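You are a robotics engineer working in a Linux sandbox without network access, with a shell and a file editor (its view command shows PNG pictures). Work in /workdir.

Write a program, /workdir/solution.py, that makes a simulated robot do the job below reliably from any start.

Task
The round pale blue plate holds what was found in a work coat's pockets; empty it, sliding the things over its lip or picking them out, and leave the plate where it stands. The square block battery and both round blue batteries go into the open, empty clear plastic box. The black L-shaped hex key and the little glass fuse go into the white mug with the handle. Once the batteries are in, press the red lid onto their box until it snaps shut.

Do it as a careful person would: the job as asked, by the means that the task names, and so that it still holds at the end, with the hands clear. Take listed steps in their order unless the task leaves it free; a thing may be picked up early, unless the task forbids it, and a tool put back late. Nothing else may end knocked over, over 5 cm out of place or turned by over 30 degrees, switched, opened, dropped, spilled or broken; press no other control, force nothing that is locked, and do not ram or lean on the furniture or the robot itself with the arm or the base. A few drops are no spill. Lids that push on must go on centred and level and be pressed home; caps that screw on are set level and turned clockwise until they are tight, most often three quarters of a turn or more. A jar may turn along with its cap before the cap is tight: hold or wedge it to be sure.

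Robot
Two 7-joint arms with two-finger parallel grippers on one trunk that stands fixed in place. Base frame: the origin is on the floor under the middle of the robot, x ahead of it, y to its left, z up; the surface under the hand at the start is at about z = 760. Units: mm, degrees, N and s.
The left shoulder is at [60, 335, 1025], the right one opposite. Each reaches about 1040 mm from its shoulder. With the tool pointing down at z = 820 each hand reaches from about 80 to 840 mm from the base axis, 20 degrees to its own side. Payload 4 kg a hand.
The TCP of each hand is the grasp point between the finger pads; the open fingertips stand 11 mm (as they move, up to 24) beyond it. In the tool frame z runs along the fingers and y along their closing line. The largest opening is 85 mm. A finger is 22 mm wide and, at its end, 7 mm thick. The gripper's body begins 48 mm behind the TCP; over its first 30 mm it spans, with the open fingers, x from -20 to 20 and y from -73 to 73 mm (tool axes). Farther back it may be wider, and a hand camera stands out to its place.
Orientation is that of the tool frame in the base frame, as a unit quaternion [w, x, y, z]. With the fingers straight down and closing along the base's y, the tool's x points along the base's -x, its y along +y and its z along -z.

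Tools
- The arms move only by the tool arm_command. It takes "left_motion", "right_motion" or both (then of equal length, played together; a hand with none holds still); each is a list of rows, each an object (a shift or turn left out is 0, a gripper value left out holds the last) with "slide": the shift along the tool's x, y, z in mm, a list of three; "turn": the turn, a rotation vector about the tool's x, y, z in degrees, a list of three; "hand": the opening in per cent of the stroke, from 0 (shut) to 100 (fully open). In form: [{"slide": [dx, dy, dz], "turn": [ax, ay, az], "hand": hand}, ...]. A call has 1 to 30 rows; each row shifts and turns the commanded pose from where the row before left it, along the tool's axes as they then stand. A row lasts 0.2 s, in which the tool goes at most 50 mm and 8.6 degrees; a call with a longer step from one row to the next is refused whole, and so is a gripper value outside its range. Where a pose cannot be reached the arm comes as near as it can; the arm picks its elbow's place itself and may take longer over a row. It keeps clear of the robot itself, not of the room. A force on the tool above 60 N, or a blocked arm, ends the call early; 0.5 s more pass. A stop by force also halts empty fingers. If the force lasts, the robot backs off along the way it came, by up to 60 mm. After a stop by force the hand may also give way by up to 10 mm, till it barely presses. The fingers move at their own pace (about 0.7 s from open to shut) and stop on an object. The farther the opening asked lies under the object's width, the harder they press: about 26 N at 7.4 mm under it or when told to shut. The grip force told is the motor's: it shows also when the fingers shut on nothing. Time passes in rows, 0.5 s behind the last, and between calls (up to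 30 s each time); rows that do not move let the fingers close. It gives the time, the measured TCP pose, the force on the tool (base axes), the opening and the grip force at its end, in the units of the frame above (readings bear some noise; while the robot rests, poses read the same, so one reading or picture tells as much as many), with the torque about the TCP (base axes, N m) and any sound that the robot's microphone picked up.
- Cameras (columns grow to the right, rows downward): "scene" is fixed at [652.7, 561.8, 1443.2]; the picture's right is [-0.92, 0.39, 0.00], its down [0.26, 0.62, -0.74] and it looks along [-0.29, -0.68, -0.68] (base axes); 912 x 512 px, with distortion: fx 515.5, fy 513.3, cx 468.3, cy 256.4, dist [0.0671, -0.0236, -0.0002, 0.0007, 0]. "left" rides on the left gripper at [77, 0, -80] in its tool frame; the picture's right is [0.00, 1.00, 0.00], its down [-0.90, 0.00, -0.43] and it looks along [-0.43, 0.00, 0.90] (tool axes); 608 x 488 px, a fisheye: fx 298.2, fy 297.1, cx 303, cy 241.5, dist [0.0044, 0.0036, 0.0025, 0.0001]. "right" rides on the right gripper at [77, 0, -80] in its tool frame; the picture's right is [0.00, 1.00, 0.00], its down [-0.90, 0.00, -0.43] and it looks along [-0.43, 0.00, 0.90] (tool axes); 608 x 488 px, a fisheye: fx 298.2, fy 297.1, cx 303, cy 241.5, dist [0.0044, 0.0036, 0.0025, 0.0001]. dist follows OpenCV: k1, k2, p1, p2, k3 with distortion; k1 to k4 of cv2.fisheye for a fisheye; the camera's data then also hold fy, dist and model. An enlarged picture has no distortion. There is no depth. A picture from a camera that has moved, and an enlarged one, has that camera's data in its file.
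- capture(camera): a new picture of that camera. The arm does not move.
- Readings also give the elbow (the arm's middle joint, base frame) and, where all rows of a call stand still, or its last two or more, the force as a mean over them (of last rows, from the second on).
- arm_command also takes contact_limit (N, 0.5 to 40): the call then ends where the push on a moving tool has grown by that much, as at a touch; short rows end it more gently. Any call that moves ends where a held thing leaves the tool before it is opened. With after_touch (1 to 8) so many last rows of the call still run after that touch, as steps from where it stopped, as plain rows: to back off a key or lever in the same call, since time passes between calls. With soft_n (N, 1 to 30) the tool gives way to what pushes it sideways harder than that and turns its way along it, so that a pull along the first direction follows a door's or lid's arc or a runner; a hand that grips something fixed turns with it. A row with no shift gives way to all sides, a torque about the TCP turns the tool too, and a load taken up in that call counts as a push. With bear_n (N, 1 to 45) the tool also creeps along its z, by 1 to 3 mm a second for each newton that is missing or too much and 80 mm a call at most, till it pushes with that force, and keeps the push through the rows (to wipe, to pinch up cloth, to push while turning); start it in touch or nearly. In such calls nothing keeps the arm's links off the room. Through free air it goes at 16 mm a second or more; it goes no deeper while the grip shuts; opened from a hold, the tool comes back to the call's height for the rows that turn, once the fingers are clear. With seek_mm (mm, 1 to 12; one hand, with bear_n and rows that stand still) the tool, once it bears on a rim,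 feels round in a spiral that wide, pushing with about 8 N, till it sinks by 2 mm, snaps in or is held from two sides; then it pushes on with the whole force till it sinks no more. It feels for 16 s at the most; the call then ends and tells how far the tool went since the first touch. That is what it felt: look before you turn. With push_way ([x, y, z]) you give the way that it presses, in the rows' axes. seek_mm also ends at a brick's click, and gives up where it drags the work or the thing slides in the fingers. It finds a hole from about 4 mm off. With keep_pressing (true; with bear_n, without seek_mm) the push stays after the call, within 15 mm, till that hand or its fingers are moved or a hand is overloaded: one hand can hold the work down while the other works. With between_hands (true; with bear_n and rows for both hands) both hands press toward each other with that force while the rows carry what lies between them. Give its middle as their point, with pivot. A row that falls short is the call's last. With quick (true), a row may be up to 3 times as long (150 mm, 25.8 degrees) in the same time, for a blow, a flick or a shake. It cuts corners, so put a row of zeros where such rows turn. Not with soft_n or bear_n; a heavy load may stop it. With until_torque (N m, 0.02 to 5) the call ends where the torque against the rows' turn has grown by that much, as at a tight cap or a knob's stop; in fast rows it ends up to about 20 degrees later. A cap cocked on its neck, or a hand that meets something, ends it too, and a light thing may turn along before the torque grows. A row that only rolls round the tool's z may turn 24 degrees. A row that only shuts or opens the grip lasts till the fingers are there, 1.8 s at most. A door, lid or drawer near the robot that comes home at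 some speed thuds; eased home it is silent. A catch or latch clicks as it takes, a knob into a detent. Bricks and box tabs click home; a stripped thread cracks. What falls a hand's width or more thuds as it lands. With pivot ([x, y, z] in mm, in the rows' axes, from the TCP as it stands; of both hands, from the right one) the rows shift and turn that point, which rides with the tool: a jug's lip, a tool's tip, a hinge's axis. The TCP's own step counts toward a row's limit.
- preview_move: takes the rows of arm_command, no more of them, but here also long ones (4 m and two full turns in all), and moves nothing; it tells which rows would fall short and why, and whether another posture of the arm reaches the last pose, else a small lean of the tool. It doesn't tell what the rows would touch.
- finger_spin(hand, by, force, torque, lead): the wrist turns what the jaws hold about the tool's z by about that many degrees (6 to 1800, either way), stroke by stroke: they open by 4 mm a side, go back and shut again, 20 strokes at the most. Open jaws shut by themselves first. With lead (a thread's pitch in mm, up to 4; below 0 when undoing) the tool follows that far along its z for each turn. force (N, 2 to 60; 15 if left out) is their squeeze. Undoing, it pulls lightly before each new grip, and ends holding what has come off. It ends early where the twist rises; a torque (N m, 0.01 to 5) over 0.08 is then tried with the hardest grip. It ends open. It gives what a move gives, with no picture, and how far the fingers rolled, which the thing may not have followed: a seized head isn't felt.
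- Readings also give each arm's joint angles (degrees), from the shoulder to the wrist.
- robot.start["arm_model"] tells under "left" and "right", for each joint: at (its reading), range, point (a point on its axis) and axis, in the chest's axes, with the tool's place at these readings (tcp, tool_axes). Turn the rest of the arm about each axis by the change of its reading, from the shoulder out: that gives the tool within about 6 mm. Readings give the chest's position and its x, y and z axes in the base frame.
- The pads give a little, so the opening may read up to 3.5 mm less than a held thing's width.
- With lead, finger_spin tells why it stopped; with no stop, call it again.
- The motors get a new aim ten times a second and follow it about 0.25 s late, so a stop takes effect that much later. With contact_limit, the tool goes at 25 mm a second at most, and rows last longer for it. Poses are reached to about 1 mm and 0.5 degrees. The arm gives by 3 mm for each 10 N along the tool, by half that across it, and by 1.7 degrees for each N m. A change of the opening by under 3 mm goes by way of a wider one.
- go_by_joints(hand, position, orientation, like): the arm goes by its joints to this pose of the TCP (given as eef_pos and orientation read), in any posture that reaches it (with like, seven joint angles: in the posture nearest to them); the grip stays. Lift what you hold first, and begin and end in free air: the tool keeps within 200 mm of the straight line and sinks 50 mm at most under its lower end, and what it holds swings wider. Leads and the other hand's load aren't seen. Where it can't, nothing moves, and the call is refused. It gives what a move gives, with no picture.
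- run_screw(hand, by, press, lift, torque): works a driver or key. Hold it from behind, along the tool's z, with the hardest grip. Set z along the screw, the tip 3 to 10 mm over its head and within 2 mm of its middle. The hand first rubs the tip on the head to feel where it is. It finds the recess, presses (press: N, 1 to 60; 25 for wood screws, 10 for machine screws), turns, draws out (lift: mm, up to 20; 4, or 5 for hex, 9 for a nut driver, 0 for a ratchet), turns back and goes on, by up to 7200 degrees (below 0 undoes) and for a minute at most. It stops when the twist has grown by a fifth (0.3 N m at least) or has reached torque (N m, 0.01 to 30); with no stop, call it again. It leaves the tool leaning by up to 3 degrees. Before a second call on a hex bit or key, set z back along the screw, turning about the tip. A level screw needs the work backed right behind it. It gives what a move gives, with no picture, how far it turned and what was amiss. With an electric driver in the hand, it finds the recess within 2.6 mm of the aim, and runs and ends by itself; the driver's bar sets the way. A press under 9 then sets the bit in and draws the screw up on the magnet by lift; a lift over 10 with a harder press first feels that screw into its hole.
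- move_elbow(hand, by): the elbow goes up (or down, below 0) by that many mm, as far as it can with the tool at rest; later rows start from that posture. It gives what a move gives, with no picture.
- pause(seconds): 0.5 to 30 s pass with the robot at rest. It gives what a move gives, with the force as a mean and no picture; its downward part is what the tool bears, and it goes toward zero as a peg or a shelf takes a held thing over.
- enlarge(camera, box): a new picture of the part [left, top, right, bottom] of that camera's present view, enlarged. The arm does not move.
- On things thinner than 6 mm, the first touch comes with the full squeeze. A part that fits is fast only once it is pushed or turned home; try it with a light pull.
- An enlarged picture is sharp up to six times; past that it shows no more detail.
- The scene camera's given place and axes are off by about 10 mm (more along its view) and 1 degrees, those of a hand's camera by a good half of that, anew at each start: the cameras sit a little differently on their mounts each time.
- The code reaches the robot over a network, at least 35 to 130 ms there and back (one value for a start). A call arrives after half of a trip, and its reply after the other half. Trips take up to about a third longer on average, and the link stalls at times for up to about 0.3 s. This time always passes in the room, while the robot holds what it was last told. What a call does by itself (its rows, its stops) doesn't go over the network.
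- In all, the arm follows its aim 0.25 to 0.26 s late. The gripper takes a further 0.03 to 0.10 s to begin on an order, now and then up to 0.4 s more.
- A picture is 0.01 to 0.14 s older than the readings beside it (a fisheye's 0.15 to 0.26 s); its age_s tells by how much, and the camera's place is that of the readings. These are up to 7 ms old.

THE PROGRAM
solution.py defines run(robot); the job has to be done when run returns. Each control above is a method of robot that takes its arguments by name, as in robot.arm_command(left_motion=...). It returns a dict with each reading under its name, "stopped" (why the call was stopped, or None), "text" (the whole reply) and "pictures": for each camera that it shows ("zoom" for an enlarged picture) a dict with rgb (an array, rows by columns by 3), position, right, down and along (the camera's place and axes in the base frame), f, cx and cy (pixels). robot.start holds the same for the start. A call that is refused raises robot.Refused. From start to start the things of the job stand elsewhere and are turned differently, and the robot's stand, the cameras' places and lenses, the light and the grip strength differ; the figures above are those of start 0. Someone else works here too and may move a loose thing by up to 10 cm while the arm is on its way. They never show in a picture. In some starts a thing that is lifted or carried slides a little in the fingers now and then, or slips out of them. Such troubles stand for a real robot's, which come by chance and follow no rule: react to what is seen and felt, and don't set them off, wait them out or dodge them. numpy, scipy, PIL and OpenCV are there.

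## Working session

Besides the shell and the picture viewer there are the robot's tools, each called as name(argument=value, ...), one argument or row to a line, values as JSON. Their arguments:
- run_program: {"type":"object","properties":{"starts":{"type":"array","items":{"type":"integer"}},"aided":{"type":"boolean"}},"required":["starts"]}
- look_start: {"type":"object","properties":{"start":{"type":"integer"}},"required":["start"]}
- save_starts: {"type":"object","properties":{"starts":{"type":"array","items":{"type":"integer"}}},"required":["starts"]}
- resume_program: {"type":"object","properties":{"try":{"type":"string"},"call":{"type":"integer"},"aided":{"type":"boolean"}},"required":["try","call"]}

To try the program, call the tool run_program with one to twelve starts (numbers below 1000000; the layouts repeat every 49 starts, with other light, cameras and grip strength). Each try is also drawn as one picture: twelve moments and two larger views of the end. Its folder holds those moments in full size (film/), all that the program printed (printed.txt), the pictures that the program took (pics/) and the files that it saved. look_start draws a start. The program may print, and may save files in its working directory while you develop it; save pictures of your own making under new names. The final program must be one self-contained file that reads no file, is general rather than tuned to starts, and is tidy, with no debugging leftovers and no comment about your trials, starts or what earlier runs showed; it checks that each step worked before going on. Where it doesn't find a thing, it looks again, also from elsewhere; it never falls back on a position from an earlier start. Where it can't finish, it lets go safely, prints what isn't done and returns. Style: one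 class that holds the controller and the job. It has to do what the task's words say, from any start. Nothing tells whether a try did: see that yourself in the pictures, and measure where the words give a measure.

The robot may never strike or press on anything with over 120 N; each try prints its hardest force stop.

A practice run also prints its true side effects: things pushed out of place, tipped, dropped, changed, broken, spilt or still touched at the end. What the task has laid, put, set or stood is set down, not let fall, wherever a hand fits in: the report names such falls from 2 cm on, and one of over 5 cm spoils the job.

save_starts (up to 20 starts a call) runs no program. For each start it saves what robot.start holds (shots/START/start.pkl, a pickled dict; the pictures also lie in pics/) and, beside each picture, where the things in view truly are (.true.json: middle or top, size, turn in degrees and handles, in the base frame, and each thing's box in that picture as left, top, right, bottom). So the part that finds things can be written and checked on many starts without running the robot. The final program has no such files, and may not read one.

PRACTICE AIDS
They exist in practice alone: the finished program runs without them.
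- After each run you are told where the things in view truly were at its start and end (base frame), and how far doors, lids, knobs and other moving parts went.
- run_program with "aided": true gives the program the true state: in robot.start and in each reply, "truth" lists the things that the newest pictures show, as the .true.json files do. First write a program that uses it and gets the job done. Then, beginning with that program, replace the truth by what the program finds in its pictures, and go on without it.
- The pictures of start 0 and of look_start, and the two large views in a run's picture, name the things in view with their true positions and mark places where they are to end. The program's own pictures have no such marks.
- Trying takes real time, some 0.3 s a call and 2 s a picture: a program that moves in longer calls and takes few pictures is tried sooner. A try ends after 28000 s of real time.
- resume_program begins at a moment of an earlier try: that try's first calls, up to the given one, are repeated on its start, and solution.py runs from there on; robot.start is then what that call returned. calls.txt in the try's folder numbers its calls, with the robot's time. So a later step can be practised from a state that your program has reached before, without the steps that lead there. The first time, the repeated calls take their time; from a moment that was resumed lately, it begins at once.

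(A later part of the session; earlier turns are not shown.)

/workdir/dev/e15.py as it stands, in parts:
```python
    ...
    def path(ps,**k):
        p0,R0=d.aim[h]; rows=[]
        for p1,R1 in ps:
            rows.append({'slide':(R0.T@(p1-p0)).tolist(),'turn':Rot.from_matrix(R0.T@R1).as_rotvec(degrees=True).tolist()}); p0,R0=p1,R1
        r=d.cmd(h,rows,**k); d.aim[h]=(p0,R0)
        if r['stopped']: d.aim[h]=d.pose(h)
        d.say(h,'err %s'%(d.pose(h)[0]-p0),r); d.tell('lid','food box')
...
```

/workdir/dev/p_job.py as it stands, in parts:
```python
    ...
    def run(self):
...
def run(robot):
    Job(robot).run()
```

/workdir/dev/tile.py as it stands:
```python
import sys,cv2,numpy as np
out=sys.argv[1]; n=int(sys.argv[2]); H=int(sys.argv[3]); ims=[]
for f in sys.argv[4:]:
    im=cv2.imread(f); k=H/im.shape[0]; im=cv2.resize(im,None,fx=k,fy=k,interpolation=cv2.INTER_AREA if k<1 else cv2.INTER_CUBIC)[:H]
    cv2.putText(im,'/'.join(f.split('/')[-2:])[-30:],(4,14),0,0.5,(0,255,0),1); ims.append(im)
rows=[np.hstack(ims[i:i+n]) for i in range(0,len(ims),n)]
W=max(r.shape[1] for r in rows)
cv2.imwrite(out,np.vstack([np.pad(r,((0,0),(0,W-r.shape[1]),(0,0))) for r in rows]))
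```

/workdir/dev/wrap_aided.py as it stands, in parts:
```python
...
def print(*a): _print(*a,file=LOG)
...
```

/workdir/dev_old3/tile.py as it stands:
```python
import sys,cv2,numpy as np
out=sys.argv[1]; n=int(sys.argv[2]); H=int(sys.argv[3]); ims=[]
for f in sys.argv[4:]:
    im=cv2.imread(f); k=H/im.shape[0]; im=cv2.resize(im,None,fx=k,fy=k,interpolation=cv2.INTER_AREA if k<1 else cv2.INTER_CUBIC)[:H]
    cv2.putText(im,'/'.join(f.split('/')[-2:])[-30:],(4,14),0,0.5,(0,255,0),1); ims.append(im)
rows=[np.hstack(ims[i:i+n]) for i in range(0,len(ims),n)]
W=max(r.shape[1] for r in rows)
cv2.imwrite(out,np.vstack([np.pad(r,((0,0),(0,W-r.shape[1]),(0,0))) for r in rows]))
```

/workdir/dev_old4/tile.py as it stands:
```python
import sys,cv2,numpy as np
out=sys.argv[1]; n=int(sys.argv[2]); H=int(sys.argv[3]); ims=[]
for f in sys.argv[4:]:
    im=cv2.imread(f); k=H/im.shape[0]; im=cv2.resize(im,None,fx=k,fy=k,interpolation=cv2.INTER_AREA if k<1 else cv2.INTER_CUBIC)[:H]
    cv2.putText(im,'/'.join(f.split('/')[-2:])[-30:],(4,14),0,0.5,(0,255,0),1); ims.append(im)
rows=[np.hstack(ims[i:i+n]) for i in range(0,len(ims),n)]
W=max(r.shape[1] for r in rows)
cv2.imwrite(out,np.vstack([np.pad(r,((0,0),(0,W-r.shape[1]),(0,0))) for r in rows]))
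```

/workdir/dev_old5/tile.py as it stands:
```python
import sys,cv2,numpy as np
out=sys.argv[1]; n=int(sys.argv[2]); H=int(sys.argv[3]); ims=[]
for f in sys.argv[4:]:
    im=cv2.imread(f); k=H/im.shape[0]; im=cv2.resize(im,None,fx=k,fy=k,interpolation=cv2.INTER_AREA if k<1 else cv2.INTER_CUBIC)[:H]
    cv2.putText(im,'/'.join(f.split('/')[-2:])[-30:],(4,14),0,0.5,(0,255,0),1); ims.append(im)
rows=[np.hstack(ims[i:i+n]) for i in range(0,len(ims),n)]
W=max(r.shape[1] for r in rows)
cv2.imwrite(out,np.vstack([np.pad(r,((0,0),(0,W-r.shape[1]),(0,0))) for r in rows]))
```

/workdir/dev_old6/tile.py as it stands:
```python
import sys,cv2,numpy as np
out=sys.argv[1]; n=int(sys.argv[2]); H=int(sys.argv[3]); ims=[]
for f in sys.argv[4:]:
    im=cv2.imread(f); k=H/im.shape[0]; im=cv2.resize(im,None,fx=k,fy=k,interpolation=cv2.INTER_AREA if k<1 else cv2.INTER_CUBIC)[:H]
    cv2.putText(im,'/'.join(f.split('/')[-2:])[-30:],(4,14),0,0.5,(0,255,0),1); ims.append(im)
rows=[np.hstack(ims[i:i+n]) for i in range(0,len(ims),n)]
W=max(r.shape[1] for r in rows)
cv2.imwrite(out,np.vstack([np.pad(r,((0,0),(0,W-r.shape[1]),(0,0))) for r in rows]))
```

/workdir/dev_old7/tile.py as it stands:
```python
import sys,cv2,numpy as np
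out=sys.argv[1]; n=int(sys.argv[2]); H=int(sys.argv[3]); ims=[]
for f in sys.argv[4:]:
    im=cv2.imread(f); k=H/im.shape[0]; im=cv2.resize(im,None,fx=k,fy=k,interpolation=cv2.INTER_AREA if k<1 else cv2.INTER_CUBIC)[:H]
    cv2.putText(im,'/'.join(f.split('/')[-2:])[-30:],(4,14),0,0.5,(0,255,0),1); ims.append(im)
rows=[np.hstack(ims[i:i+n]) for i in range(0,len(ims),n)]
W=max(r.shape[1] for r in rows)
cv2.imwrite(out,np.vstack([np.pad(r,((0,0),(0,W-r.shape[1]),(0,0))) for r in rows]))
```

```bash
cd /workdir; mkdir -p /tmp/v; P=runs/052_start39/pics; python3 dev/tile.py /tmp/v/s39a.png 4 330 $P/126_left.png $P/132_left.png $P/137_left.png $P/144_left.png $P/159_left.png $P/164_left.png $P/170_left.png $P/175_left.png $P/182_left.png $P/188_left.png $P/194_left.png $P/200_left.png $P/213_left.png $P/226_left.png
python3 dev/tile.py /tmp/v/s39b.png 4 330 $P/266_right.png $P/270_right.png $P/275_right.png $P/282_right.png $P/294_right.png $P/297_right.png $P/302_right.png $P/307_right.png $P/314_right.png $P/326_right.png $P/330_right.png $P/334_right.png $P/339_right.png $P/345_right.png $P/372_right.png $P/386_right.png
P=runs/052_start43/pics; python3 dev/tile.py /tmp/v/s43.png 4 400 $P/273_left.png $P/292_left.png $P/309_left.png $P/324_left.png; sed -n 955,1342p solution.py
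```

```text
            ends = grasp.tips + ends @ spin(yaw).T - ends[:, 2].min() * UP
            stilted = max(0.0, np.max(self.ground(ends) - ends[:, 2]))
            failed = sum(apart(miss.place, grasp.place) < 3 and abs(nearest(miss.angles[0] - yaw, 0)) < 15
                         for miss in self.misses)
            grasp.cost += (3 * grasp.clash + 2 * np.minimum(near, 6).sum() + (3 if pitch else 1) * stilted + 4 * failed
                           + 0.5 * strain(hand, grasp.place, grasp.angles)
                           + 0.004 * abs(nearest(yaw - EASY_YAW * SIDE[hand], 0)))
        return min(grasps, key=lambda grasp: grasp.cost)

    def pick(self, hand, thing, obstacles):
        """Take a thing, looking once more from just above it; tells whether it is held."""
        for _ in range(3):
            grasp = self.best_grasp(hand, thing, obstacles)
            if grasp.clash > 18:
                return False
            hover = grasp.place - 65 * attitude(*grasp.angles)[:, 2]
            self.travel(hand, hover, grasp.angles, opening=grasp.opening)
            before, thing = thing, self.find_again(self.look(hand), thing)
            if thing is None and any(apart(place, before.at) < 4 for place in self.unseen):
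                thing = before      # found here twice, so it has not gone but is hidden from this side
            if thing is None:
                self.unseen.append(before.at)
                return False
            if apart(thing.at, before.at) < 4 and abs(nearest(thing.yaw - before.yaw, 0, 180)) < 8:
                break
        grasp = min(self.grasps(thing), key=lambda way: np.linalg.norm(way.place - grasp.place)
                    + np.abs(nearest(np.subtract(way.angles, grasp.angles), 0)).sum())
        leaning = grasp.angles[1] != 0
        clear = thing.size[2] - grasp.hang + (4 if apart(thing.at, self.plate) < PLATE.flat else 14)
        if (self.settle(hand, grasp.place + clear * UP, grasp.angles, step=20, contact_limit=8)
                and self.lower(hand, grasp.place[2], *((clear - 4, 2.5, 1) if leaning else (0, 4, 3))) < clear - 2):
            return self.take(hand, grasp)
        return self.give_up(hand, grasp)

    def carry(self, hand, place, angles, height=CLEAR):
        """Travel with a thing in hand; tells whether both got there."""
        there = self.travel(hand, place, angles, max(height, CLEAR))
        return self.holds(hand) and there

    def put_back(self, hand):
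        """Set down what the hand still holds where it was taken."""
        if self.holds(hand):
            grasp = self.held[hand]
            self.carry(hand, grasp.place + 40 * UP, grasp.angles, CLEAR + 50)
            if self.holds(hand):
                self.lower(hand, grasp.place[2], 5, 3, 2)
            self.let_go(hand, grasp.opening)
            self.shift(hand, 60 * UP, step=15)

    # --------------------------------------------------------------- placing

    def put_in_box(self, hand, grasp):
        """Set a battery down on a free part of the box's floor, the fingers closing along the box."""
        yaw = easy_yaw(hand, self.box.yaw + 90)
        if not self.carry(hand, self.box.at + 45 * heading(yaw) + 85 * UP, (yaw, 0)):
            return False
        views = self.look(hand)
        if not self.update('box', hand, views):
            return False
        taken = self.blue_in_box(views)
        slots = ((0, 32, -32, 16, -16, 40, -40) if grasp.thing.size[2] > 40
                 else np.array([1, -1, 0.3, -0.3]) * (28 - grasp.across / 2))
        slot = min(slots, key=lambda slot: np.sum(np.abs(taken - slot) < grasp.across / 2 + 8) // 12)
        angles = (nearest(self.box.yaw + 90, yaw, 180), 0)
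        middle = attitude(*angles) @ grasp.taken[1].T @ (grasp.thing.at - grasp.taken[0])
        floor = self.box.at + slot * self.box.axes[:, 0] + (BOX.floor - BOX.rim) * UP
        place = floor + grasp.thing.size[2] / 2 * UP - middle
        self.settle(hand, place + 75 * UP, angles, within=2)
        self.move(hand, place + 22 * UP, step=5, contact_limit=5)
        down = self.lower(hand, place[2], 12, 3, 2) < 25 and self.holds(hand)
        if down:
            self.let_go(hand, grasp.across + 7)
        self.shift(hand, 75 * UP, step=20)
        return down

    def fresh_lean(self, hand, leans, places):
        """The easiest of the angles at these places; one that was used before gives way to another view."""
        self.leans.append(min(leans, key=lambda lean: sum(strain(hand, place, lean) for place in places)
                              + 3 * self.leans.count(lean)))
        return self.leans[-1]

    def aim_at_mug(self, hand, yaw, height):
        """Bring the held thing near the mug and look into it; tells whether the mug has stayed in its place."""
        place = self.mug.at + 60 * heading(yaw) + height * UP
        angles = self.fresh_lean(hand, product([yaw], (20, 10, 0, 30)), [place])
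        return self.carry(hand, place, angles) and self.update('mug', hand, self.look(hand))

    def put_fuse_in_mug(self, hand, grasp):
        """Lower the fuse into the mug as far as the hand fits, and let it go there."""
        if not self.aim_at_mug(hand, 90 * SIDE[hand], 75):
            return False
        leans = [(yaw * SIDE[hand], pitch) for pitch in (0, 6, -6, 12, -12) for yaw in (90, 135, 180)]
        angles = min(leans, key=lambda lean: strain(hand, self.mug.at - 22 * UP, lean))
        place = self.mug.at + 5 * attitude(*angles)[:, 2]
        self.move(hand, place + 50 * UP, angles, step=25)
        self.settle(hand, place + 32 * UP, angles, within=1.5)
        self.move(hand, place - 5 * UP, step=5, contact_limit=4)
        down = self.lower(hand, self.mug.at[2] - 22, 3, 2.5, 2) < 15 and self.holds(hand)
        if down:
            self.shift(hand, 2 * UP)
            self.let_go(hand, grasp.across + 3.5)
        self.shift(hand, 85 * UP, step=20)
        return down

    def deep_grasp(self, hand, pinch):
        """A grip along the key's free end where it juts over the plate's lip, with the pose that lays it there.

        The lip's far side is preferred, away from the bench's edge; the hand leans out less on that side.
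        """
        key, (place, axes), ways = pinch.thing, pinch.taken, []
        handle = [self.mug.at + MUG.handle * heading(turn) - 10 * UP for turn in range(0, 360, 10)]
        walls = np.vstack([self.walls(), handle])
        walls = walls[walls[:, 2] > TABLE + PLATE.rim + 1]
        for yaw, pitch in [*product(range(0, 75, 15), (25, 15)), *product(range(75, 181, 15), (35, 25, 15))]:
            yaw *= SIDE[hand]
            frame, tool = spin(yaw + 180, PROP.slope), attitude(yaw, pitch)
            middle = self.on_ground(self.plate + PROP.bend * heading(yaw), KEY[2] / 2) - KEY[0] / 2 * frame[:, 0]
            turn = frame @ spin(key.yaw).T
            laid = middle + turn @ (place - key.at), angles_of(turn @ axes)
            deep = middle + (PROP.grip - KEY[0] / 2) * frame[:, 0] - tool @ [5, 0, TIP], (yaw, pitch)
            cost = sum(strain(hand, *pose) + 2 * clash(*pose, 45, walls) for pose in (laid, deep))
            cost += 0.05 * abs(yaw - 60 * SIDE[hand]) - 0.1 * pitch
            cost += 4 * sum(apart(miss.place, deep[0]) < 25 for miss in self.misses)
            ways.append(SimpleNamespace(thing=key, place=deep[0], angles=deep[1], across=KEY[2], opening=30, squeeze=0,
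                                        cost=cost, deep=True, laid=laid,
                                        key=((middle - deep[0]) @ tool, tool.T @ frame)))
        return min(ways, key=lambda way: way.cost)

    def regrip_key(self, hand, pinch):
        """Lay the key over the plate's lip and take it there between the pads, as the fingertips hold it poorly."""
        grasp = self.deep_grasp(hand, pinch)
        place, angles = grasp.laid
        if not self.carry(hand, place + 30 * UP, angles):
            return False
        self.settle(hand, place + 20 * UP, angles, within=1.5)
        self.lower(hand, place[2], 2, 2)
        self.let_go(hand, pinch.opening)
        self.shift(hand, 25 * UP, step=10)
        way_in = attitude(*grasp.angles)[:, 2]
        self.travel(hand, grasp.place - 50 * way_in, grasp.angles, opening=grasp.opening)
        self.settle(hand, grasp.place, grasp.angles, within=1.5, step=5, contact_limit=4)
        if not self.take(hand, grasp):
            return False
        grasp.place = grasp.place - PROP.bend * heading(grasp.angles[0])    # if put back, it goes into the plate
        return True

    def put_key_in_mug(self, hand, grasp):
        """Hang the key over the mug, bend down, and stand it on the mug's floor; one found leaning goes back first."""
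        if grasp.thing.slope is not None:
            grasp.place = grasp.place + self.on_ground(self.plate, KEY[2] / 2) - grasp.thing.at
            self.put_back(hand)
            return False
        if not grasp.deep and not self.regrip_key(hand, grasp):
            return False
        grasp = self.held[hand]
        leans = product(SIDE[hand] * np.array([110, 135, 90, 160, 180]), [grasp.angles[1] + PROP.slope - 75])
        angles = self.fresh_lean(hand, leans, [self.mug.at, self.mug.at + 135 * UP])
        if not self.aim_at_mug(hand, angles[0], 125) or self.move(hand, self.mug.at + 135 * UP, angles, step=20):
            return False
        key = self.key_in_hand(*self.look(hand), grasp)
        if key is None:
            return False
        key = key @ attitude(*angles).T
        middle = (key.min(axis=0) + key.max(axis=0) + key.mean(axis=0)) / 3
        place = at_height(self.mug.at - middle, self.mug.at[2] - MUG.rim + MUG.floor - key[:, 2].min())
        self.settle(hand, place + 110 * UP, angles, within=1.5, step=20)
        self.move(hand, place + 20 * UP, step=5, contact_limit=4)
        down = self.lower(hand, place[2], 15, 2.5, 2) < 25 and self.holds(hand)
        if down:
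            self.shift(hand, 1.5 * UP)
            self.let_go(hand, 12)
        self.shift(hand, 130 * UP, step=20)
        return down

    def stow(self, kind, count, put):
        """Move the things of a kind, trying again after a miss or a slip; counts those seen and those set down."""
        hand, seen, set_down = self.take_turn(getattr(self, HOMES[kind]).at), 0, 0
        for _ in range(5 + 2 * count):
            thing, obstacles = self.locate(hand, kind)
            if thing is None:
                return seen, set_down
            if self.pick(hand, thing, obstacles):
                released = any(self.holds(hand) and put(hand, self.held[hand]) for _ in range(4))
                self.put_back(hand)
                where, arrived = at_height(self.place(hand), TABLE), self.arrived(hand, kind)
                if released and not arrived:
                    self.losses.append(where)
                seen, set_down = seen + arrived, set_down + released
            if seen == count:
                break
        return seen, seen

    # ------------------------------------------------------------------- lid

    def lid_grasp(self, hand):
        """The pinch on the middle of a long side's border that is easiest to reach."""
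        ways, walls = [], self.walls()
        for side, flip, pitch in product((1, -1), (0, 180), range(20, 50, 5)):
            tips = self.lid.at + self.lid.axes @ [0, side * LID.pinch, LID.recess - LID.top]
            axes = self.lid.axes @ attitude(flip, pitch)
            angles = angles_of(axes)
            place = tips - (TIP - 0.8) * axes[:, 2] + FINGER * axes[:, 0] + 4 * heading(angles[0])
            cost = strain(hand, place, angles) + strain(hand, place + 110 * UP, angles)
            cost += 0.1 * pitch + 0.02 * abs(nearest(angles[0] - 90 * SIDE[hand], 0)) + 0.02 * place[0]
            cost += 2 * clash(place, angles, 30, walls) + 4 * sum(apart(miss.place, place) < 25 for miss in self.misses)
            ways.append(SimpleNamespace(place=place, angles=angles, across=LID.border, opening=30, squeeze=0, cost=cost,
                                        lid=((self.lid.at - place - UP) @ axes, axes.T @ self.lid.axes)))
        return min(ways, key=lambda way: way.cost)

    def pick_lid(self, hand):
        """Pinch the lid's border with the fingers just off the recess, so that it does not tip."""
        grasp = self.lid_grasp(hand)
        hover = grasp.place - 75 * attitude(*grasp.angles)[:, 2]
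        self.travel(hand, hover, grasp.angles, max(CLEAR, hover[2]), grasp.opening)
        views = self.look(hand)
        if not self.update('lid', hand, views):
            return False
        if self.lid_on_its_back(views[0]):
            self.turn_lid_over(hand)
            return False
        grasp = self.lid_grasp(hand)
        self.travel(hand, grasp.place + 40 * UP, grasp.angles)
        self.settle(hand, grasp.place + 9 * UP, grasp.angles, step=20, contact_limit=8)
        short = self.lower(hand, grasp.place[2], 6, 2)
        self.settle(hand, grasp.place + (short + 1) * UP, within=0.45)
        self.grip(hand, LID.border - 2)
        return self.take(hand, grasp)

    def tab_grasp(self, hand):
        """A pinch on a tab of the upturned lid, with the pose that then has it on edge where it first lay."""
        ways, walls = [], self.walls()
        for end, side, turn in product((1, -1), (1, -1), (-110, -90, -70, 70, 90, 110)):
            axes = self.lid.axes @ attitude(90 * side, -42)
            tips = self.lid.at + self.lid.axes @ [end * (LID.length - LID.tab) / 2, 5 * side, -3]
            place, angles = tips - TIP * axes[:, 2], angles_of(axes)
            lean = (self.lid_home.yaw + turn, 76)
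            middle = at_height(self.lid_home.at, TABLE + 44) - 26 * heading(lean[0])
            on_edge = middle - attitude(*lean) @ axes.T @ (self.lid.at - place), lean
            cost = sum(strain(hand, *pose) + 2 * clash(*pose, 30, walls) for pose in ((place, angles), on_edge))
            cost += 0.02 * abs(abs(turn) - 90) + 8 * sum(apart(miss.place, place) < 15 for miss in self.misses)
            ways.append(SimpleNamespace(place=place, angles=angles, across=LID.tab, opening=30, squeeze=0, cost=cost,
                                        on_edge=on_edge))
        return min(ways, key=lambda way: way.cost)

    def turn_lid_over(self, hand):
        """Stand the upturned lid on its long edge, leaning on the fingers, and draw them out from under it."""
        grasp = self.tab_grasp(hand)
        self.travel(hand, grasp.place + 100 * UP, grasp.angles, CLEAR + 50, grasp.opening)
        self.move(hand, grasp.place + 30 * UP, step=5, contact_limit=4)
        self.settle(hand, grasp.place + 28 * UP, contact_limit=4)
        self.lower(hand, grasp.place[2], 12, 2.5, 2)
        self.shift(hand, 2 * UP)
        place, angles = grasp.on_edge
        if self.take(hand, grasp) and self.carry(hand, place + 70 * UP, angles, CLEAR + 50):
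            self.lower(hand, place[2], 15, 2.5, 3)
            self.let_go(hand, grasp.opening)
            tips = self.place(hand) + TIP * self.axes(hand)[:, 2]
            for back, pitch in ((30, angles[1]), (60, 20), (100, 20)):
                lean = (angles[0], pitch)
                self.move(hand, tips + back * heading(lean[0]) - TIP * attitude(*lean)[:, 2], lean, step=10)
            self.shift(hand, 100 * UP, step=30)
            self.look_for_lid(hand, self.lid_home.at)
        else:
            self.recover_lid(hand)

    def recover_lid(self, hand):
        """Set the lid down if it is still held, or else see where it fell."""
        if self.holds(hand):
            self.put_back(hand)
        else:
            self.look_for_lid(hand, self.losses[-1])

    def look_for_lid(self, hand, near):
        self.lid = SimpleNamespace(at=at_height(near, TABLE + LID.top + 5), yaw=self.lid.yaw, axes=self.lid.axes)
        self.update('lid', hand, self.look_twice(hand, self.lid.at, 220))

    def lid_over_box(self, hand, grasp):
        """Tool pose that has the held lid level, with its skirt on the box's rim."""
        middle, frame = grasp.lid
        poses = [(self.box.at + (LID.top - LID.skirt) * UP - axes @ middle, angles_of(axes))
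                 for axes in (spin(self.box.yaw + turn) @ frame.T for turn in (0, 180))]
        return min(poses, key=lambda pose: strain(hand, *pose) + 0.1 * abs(nearest(pose[1][0] - 85 * SIDE[hand], 0)))

    def lay_lid(self, hand, grasp):
        """Carry the lid beside the box, see both once more, and set it down on the rim."""
        place, angles = self.lid_over_box(hand, grasp)
        outward = attitude(*angles) @ grasp.lid[0] * [1, 1, 0]
        beside = place + 2.2 * outward + 60 * heading(angles[0]) + 40 * UP
        if not self.carry(hand, beside, angles, beside[2] + 5):
            return False
        view, = self.look(hand)
        grasp.lid = self.lid_in_hand(view, grasp)
        view.free *= cv2.dilate(view.tones['red'], disc(7)) < 0.3
        if not self.update('box', hand, [view]):
            return False
        place, angles = self.lid_over_box(hand, grasp)
        if self.move(hand, place + 30 * UP, angles, step=25) or not self.holds(hand):
            return False
        self.settle(hand, place + 13 * UP, angles, within=0.6)
        self.lower(hand, place[2], 6, 3, 2)
        down = self.holds(hand)
        if down:
            self.shift(hand, 0.8 * UP)
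            self.let_go(hand, 17)
        self.shift(hand, 30 * UP, step=10)
        return down

    def press_lid(self, hand):
        """Press on the lid's middle, feeling round for its seat if it lies high; tells whether it is home."""
        seat, home = self.box.at[2] + LID.seated + TIP, False
        for _ in range(3):
            angles = (easy_yaw(hand, self.box.yaw), 0)
            self.travel(hand, at_height(self.lid.at, seat + 75) + 30 * heading(angles[0]), angles, opening=0)
            if not self.update('lid', hand, self.look(hand)):
                continue
            if self.lid.at[2] < self.box.at[2] - 5:
                return False
            self.move(hand, at_height(self.lid.at, seat + 25), step=20)
            if self.lower(hand, seat + 18, 22, 2.5, 2) + 18 > 2:
                self.call('arm_command', **{hand + '_motion': [{}] * 3}, bear_n=12, seek_mm=7)
            if self.place(hand)[2] < seat + 2:
                self.call('arm_command', **{hand + '_motion': [{}] * 8}, bear_n=30)
            home = abs(self.place(hand)[2] - seat + 1.5) < 3
            self.shift(hand, 40 * UP, step=15)
            if home and self.snapped:
                break
        return home

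    def close_box(self):
        """Lay the lid on the box and press it home, taking it up again if it slips or lies askew."""
        hand, self.lid_home = self.take_turn(self.box.at), self.lid
        for _ in range(10):
            if not self.pick_lid(hand):
                continue
            if any(self.holds(hand) and self.lay_lid(hand, self.held[hand]) for _ in range(4)):
                self.lid = SimpleNamespace(at=self.box.at + 10 * UP, yaw=self.box.yaw, axes=self.box.axes)
                if self.press_lid(hand):
                    return self.snapped
            else:
                self.recover_lid(hand)
        return False

    # ------------------------------------------------------------------- job

    def take_turn(self, place):
        """The hand on whose side of the plate a place lies; the other one makes way."""
        hand, other = ('left', 'right') if place[1] > self.plate[1] else ('right', 'left')
        self.park(other)
        return hand

    def work(self, to_do):
        """Do the steps in their order, striking each off the list once it is seen to be done."""
        if not self.find_plate():
            print('The plate could not be found.')
            return
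        self.survey_bench()
        for kind, height in (('box', BOX.rim + 3), ('mug', MUG.rim), ('lid', LID.top)):
            if not self.find_site(kind, height):
                print(f'The {kind} could not be found.')
                return
        outside = set()
        for kind, count, put in (('cell', 2, self.put_in_box), ('block', 1, self.put_in_box),
                                 ('fuse', 1, self.put_fuse_in_mug), ('key', 1, self.put_key_in_mug)):
            seen, set_down = self.stow(kind, count, put)
            if seen == count:
                del to_do[kind]
            elif set_down >= count:
                to_do[kind] += ' (set down there, but not seen afterwards)'
            else:
                outside.add(HOMES[kind])
        if 'box' not in outside and self.close_box():
            del to_do['lid']

    def run(self):
        to_do = {kind: f'{name} into the {HOMES[kind]}' for kind, name in NAMES.items()}
        to_do['lid'] = 'the lid onto the box until it snaps shut'
        try:
            self.work(to_do)
        except (self.robot.Refused, ValueError, cv2.error) as error:
            print('The job broke off:', error)
        for hand in SIDE:
            self.put_back(hand)
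            self.park(hand)
        print('Not done: ' + '; '.join(to_do.values()) if to_do else 'Done.')


def run(robot):
    Job(robot).run()
```

View /tmp/v/s39a.png

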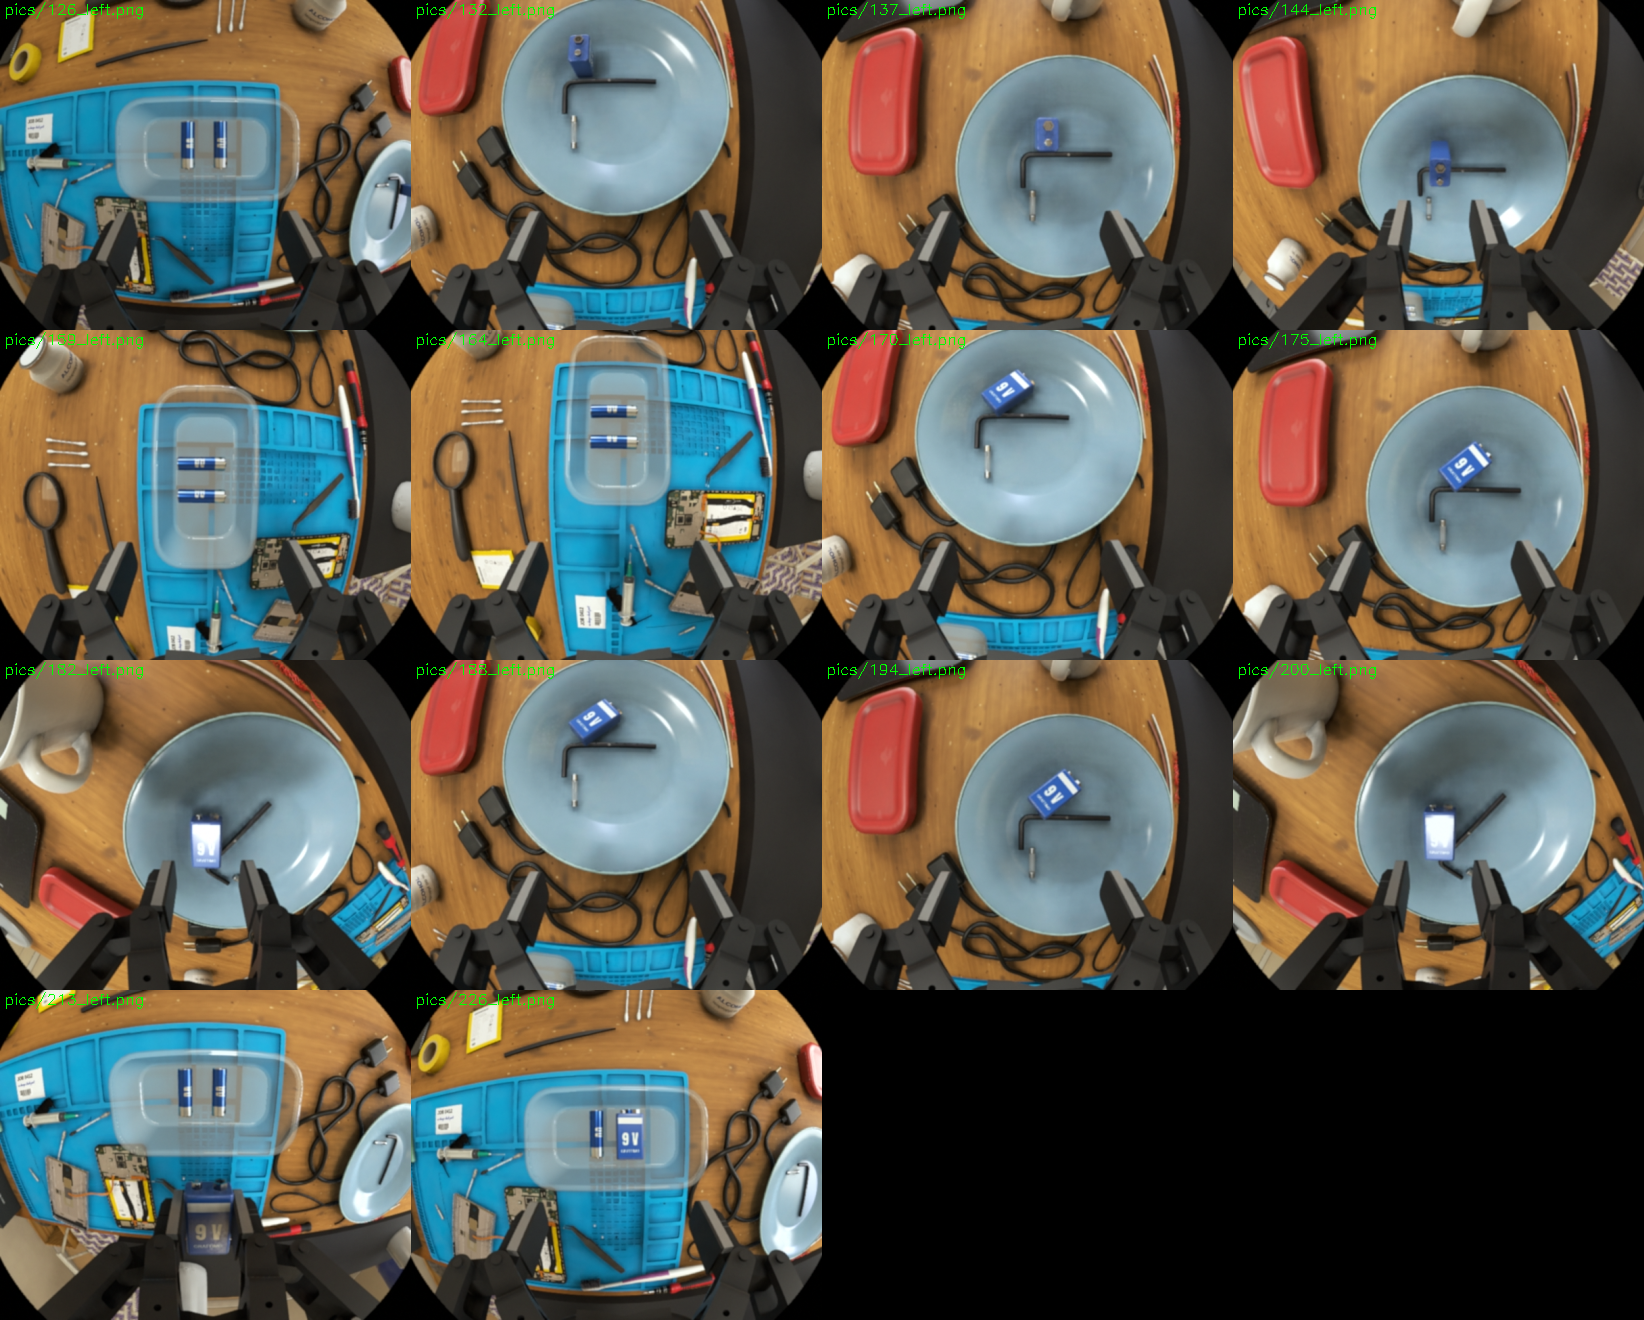

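View /tmp/v/s39b.png

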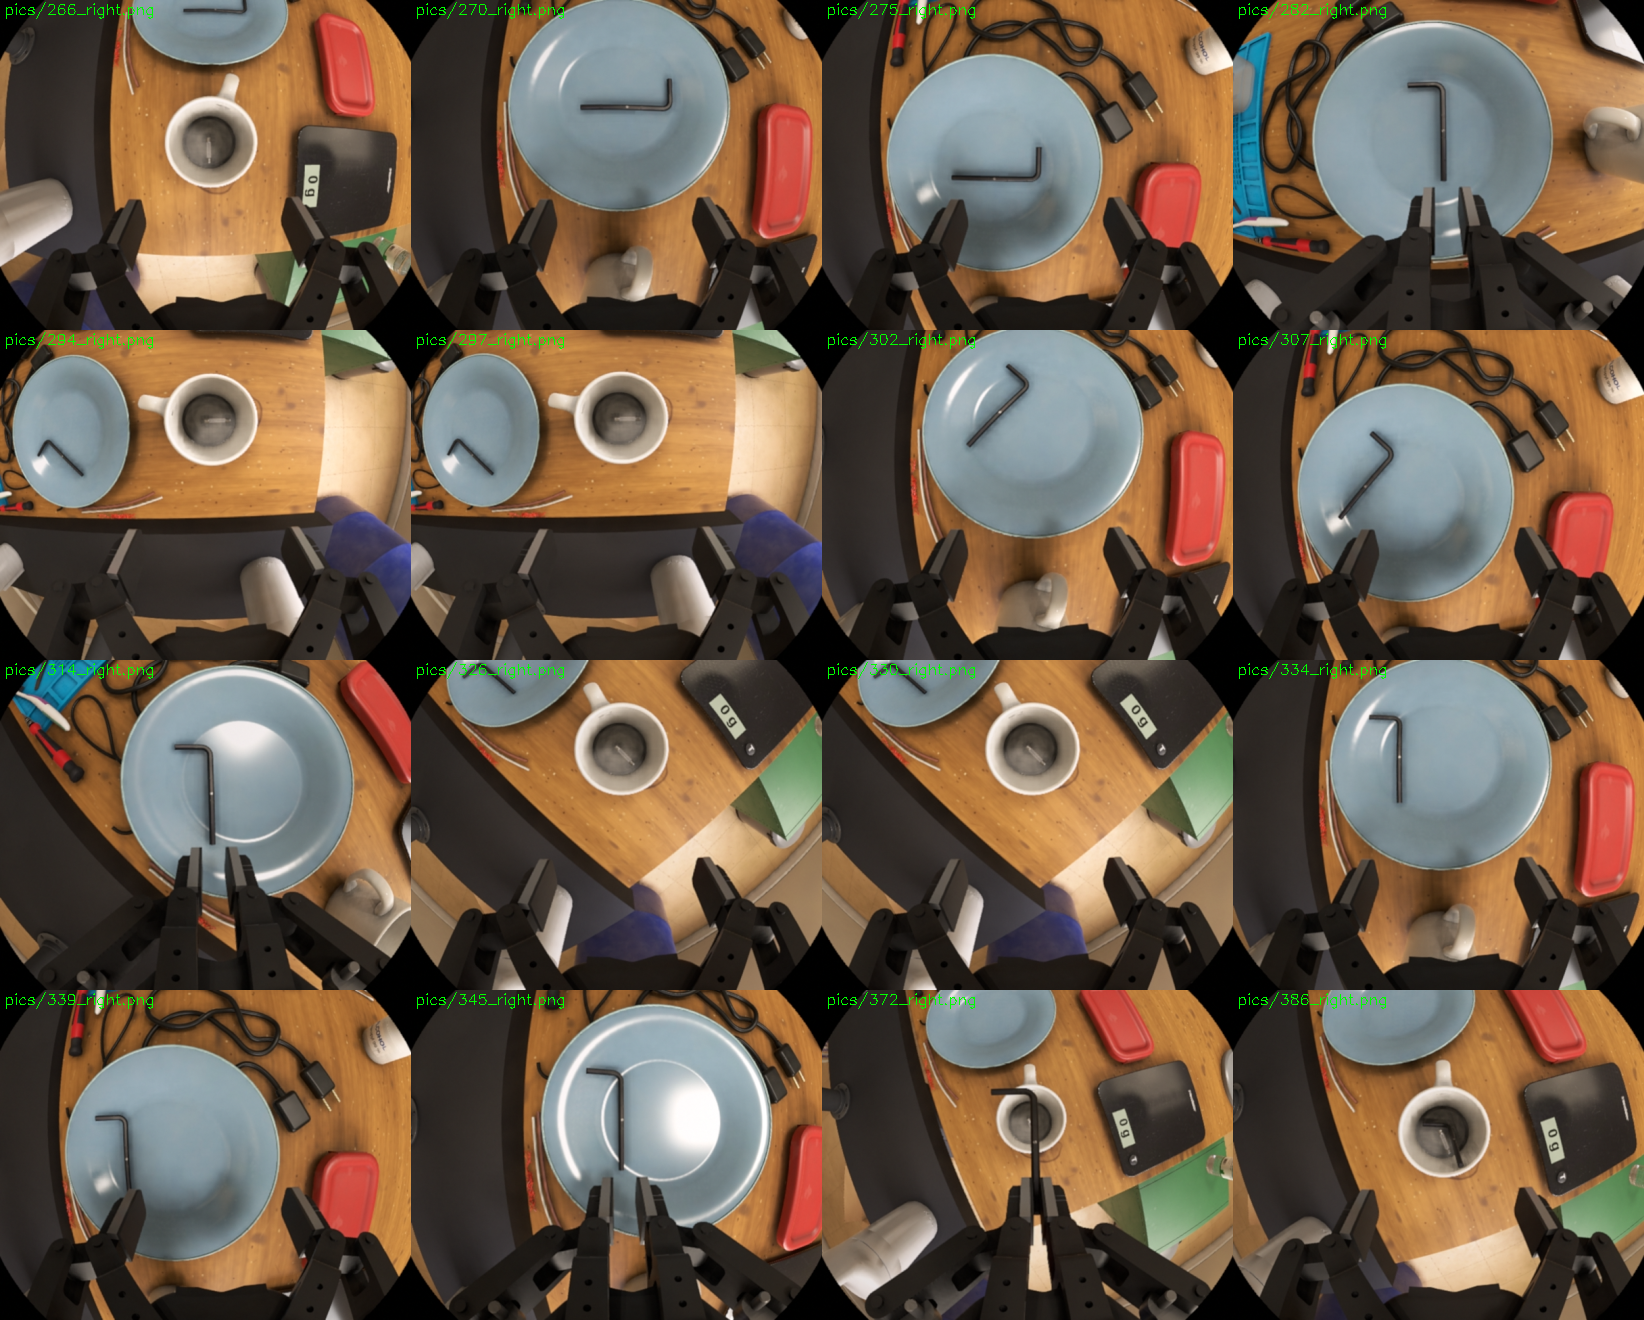

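View /tmp/v/s43.png

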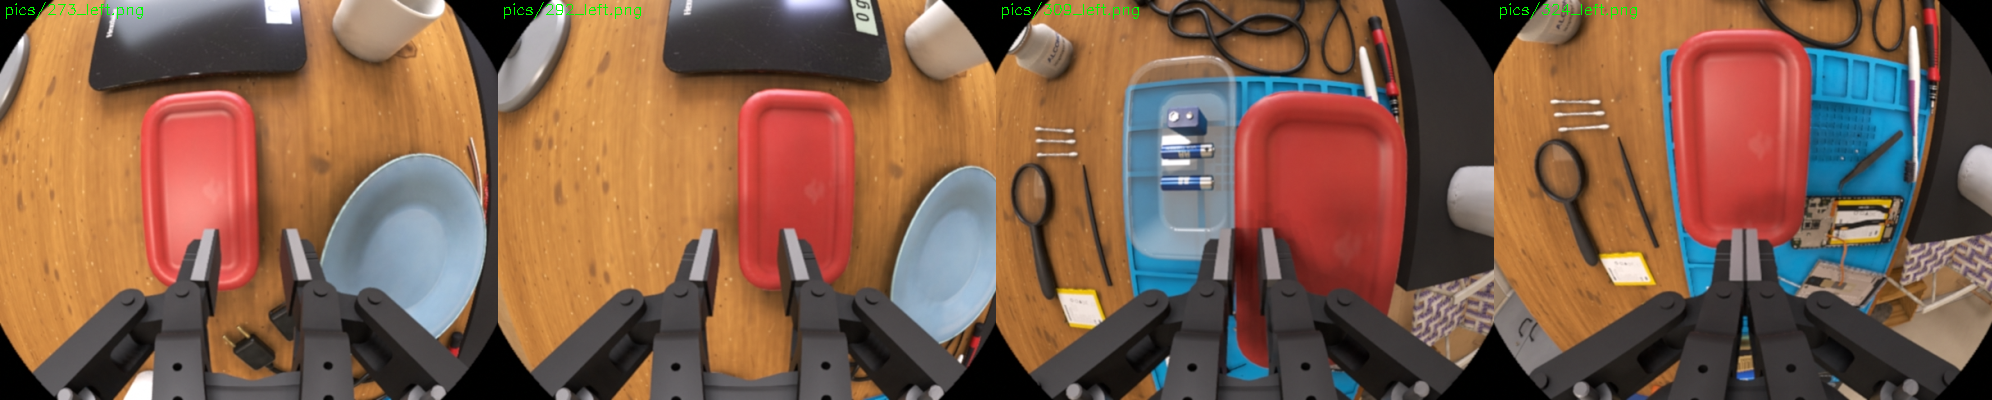

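```bash
cd /workdir; cat > /tmp/v/ends.py <<'E'
import glob,os,subprocess
for tag,ss in (('a',range(39,44)),('b',range(44,49))):
    files=[]
    for s in ss:
        d=f'runs/052_start{s}'
        ps=sorted(glob.glob(d+'/pics/*.png'))
        ps=[p for p in ps if 'scene' not in p]
        last=ps[-1]; hand=last.split('_')[-1]
        other=[p for p in ps if not p.endswith(hand)]
        same=[p for p in ps if p.endswith(hand)]
        files+= [same[-2], other[-1], other[-8], last]
        print(s,[os.path.basename(p) for p in ps[-18:]])
    subprocess.run(['python3','dev/tile.py',f'/tmp/v/ends_{tag}.png','4','360']+files)
E
python3 /tmp/v/ends.py; python3 dev/tile.py /tmp/v/final.png 3 340 $(for s in $(seq 39 48); do ls runs/052_start$s/film/11_*; done)
for s in $(seq 39 48); do echo $s $(awk '{print $4}' runs/052_start$s/calls.txt | sort | uniq -c | tr '\n' ' '); done; awk 'NF>4' runs/052_start*/calls.txt | head -20
```

```text
39 ['275_right.png', '282_right.png', '294_right.png', '297_right.png', '302_right.png', '307_right.png', '314_right.png', '326_right.png', '330_right.png', '334_right.png', '339_right.png', '345_right.png', '372_right.png', '375_right.png', '386_right.png', '393_left.png', '413_left.png', '427_left.png']
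40 ['138_left.png', '145_left.png', '156_left.png', '169_left.png', '176_right.png', '181_right.png', '186_right.png', '197_right.png', '210_right.png', '214_right.png', '220_right.png', '227_right.png', '255_right.png', '258_right.png', '271_right.png', '279_left.png', '300_left.png', '312_left.png']
41 ['135_left.png', '142_left.png', '156_left.png', '168_left.png', '175_right.png', '180_right.png', '187_right.png', '197_right.png', '209_right.png', '213_right.png', '219_right.png', '226_right.png', '254_right.png', '257_right.png', '270_right.png', '277_left.png', '296_left.png', '309_left.png']
42 ['136_left.png', '143_left.png', '154_left.png', '168_left.png', '175_right.png', '180_right.png', '185_right.png', '195_right.png', '208_right.png', '213_right.png', '218_right.png', '225_right.png', '252_right.png', '255_right.png', '267_right.png', '275_left.png', '294_left.png', '309_left.png']
43 ['143_left.png', '154_left.png', '167_left.png', '174_right.png', '179_right.png', '184_right.png', '194_right.png', '206_right.png', '210_right.png', '216_right.png', '223_right.png', '250_right.png', '253_right.png', '265_right.png', '273_left.png', '292_left.png', '309_left.png', '324_left.png']
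44 ['132_left.png', '139_left.png', '150_left.png', '163_left.png', '170_right.png', '175_right.png', '182_right.png', '191_right.png', '203_right.png', '208_right.png', '213_right.png', '220_right.png', '245_right.png', '248_right.png', '260_right.png', '268_left.png', '285_left.png', '299_left.png']
45 ['134_left.png', '141_left.png', '151_left.png', '164_left.png', '170_right.png', '176_right.png', '180_right.png', '190_right.png', '202_right.png', '207_right.png', '212_right.png', '219_right.png', '245_right.png', '248_right.png', '260_right.png', '268_left.png', '286_left.png', '301_left.png']
46 ['136_left.png', '143_left.png', '153_left.png', '167_left.png', '174_right.png', '179_right.png', '186_right.png', '197_right.png', '209_right.png', '214_right.png', '219_right.png', '226_right.png', '250_right.png', '253_right.png', '265_right.png', '273_left.png', '289_left.png', '303_left.png']
47 ['136_left.png', '143_left.png', '154_left.png', '167_left.png', '174_right.png', '179_right.png', '184_right.png', '193_right.png', '205_right.png', '209_right.png', '214_right.png', '221_right.png', '247_right.png', '250_right.png', '261_right.png', '269_left.png', '287_left.png', '299_left.png']
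48 ['133_left.png', '140_left.png', '150_left.png', '163_left.png', '170_right.png', '175_right.png', '182_right.png', '192_right.png', '204_right.png', '208_right.png', '214_right.png', '221_right.png', '247_right.png', '250_right.png', '261_right.png', '269_left.png', '286_left.png', '299_left.png']
39 218 arm_command 61 capture 56 go_by_joints 54 pause
40 165 arm_command 43 capture 36 go_by_joints 36 pause
41 161 arm_command 43 capture 37 go_by_joints 36 pause
42 162 arm_command 43 capture 36 go_by_joints 36 pause
43 172 arm_command 44 capture 38 go_by_joints 37 pause
44 153 arm_command 43 capture 37 go_by_joints 36 pause
45 156 arm_command 43 capture 36 go_by_joints 36 pause
46 155 arm_command 43 capture 37 go_by_joints 36 pause
47 155 arm_command 43 capture 36 go_by_joints 36 pause
48 153 arm_command 43 capture 36 go_by_joints 36 pause
```

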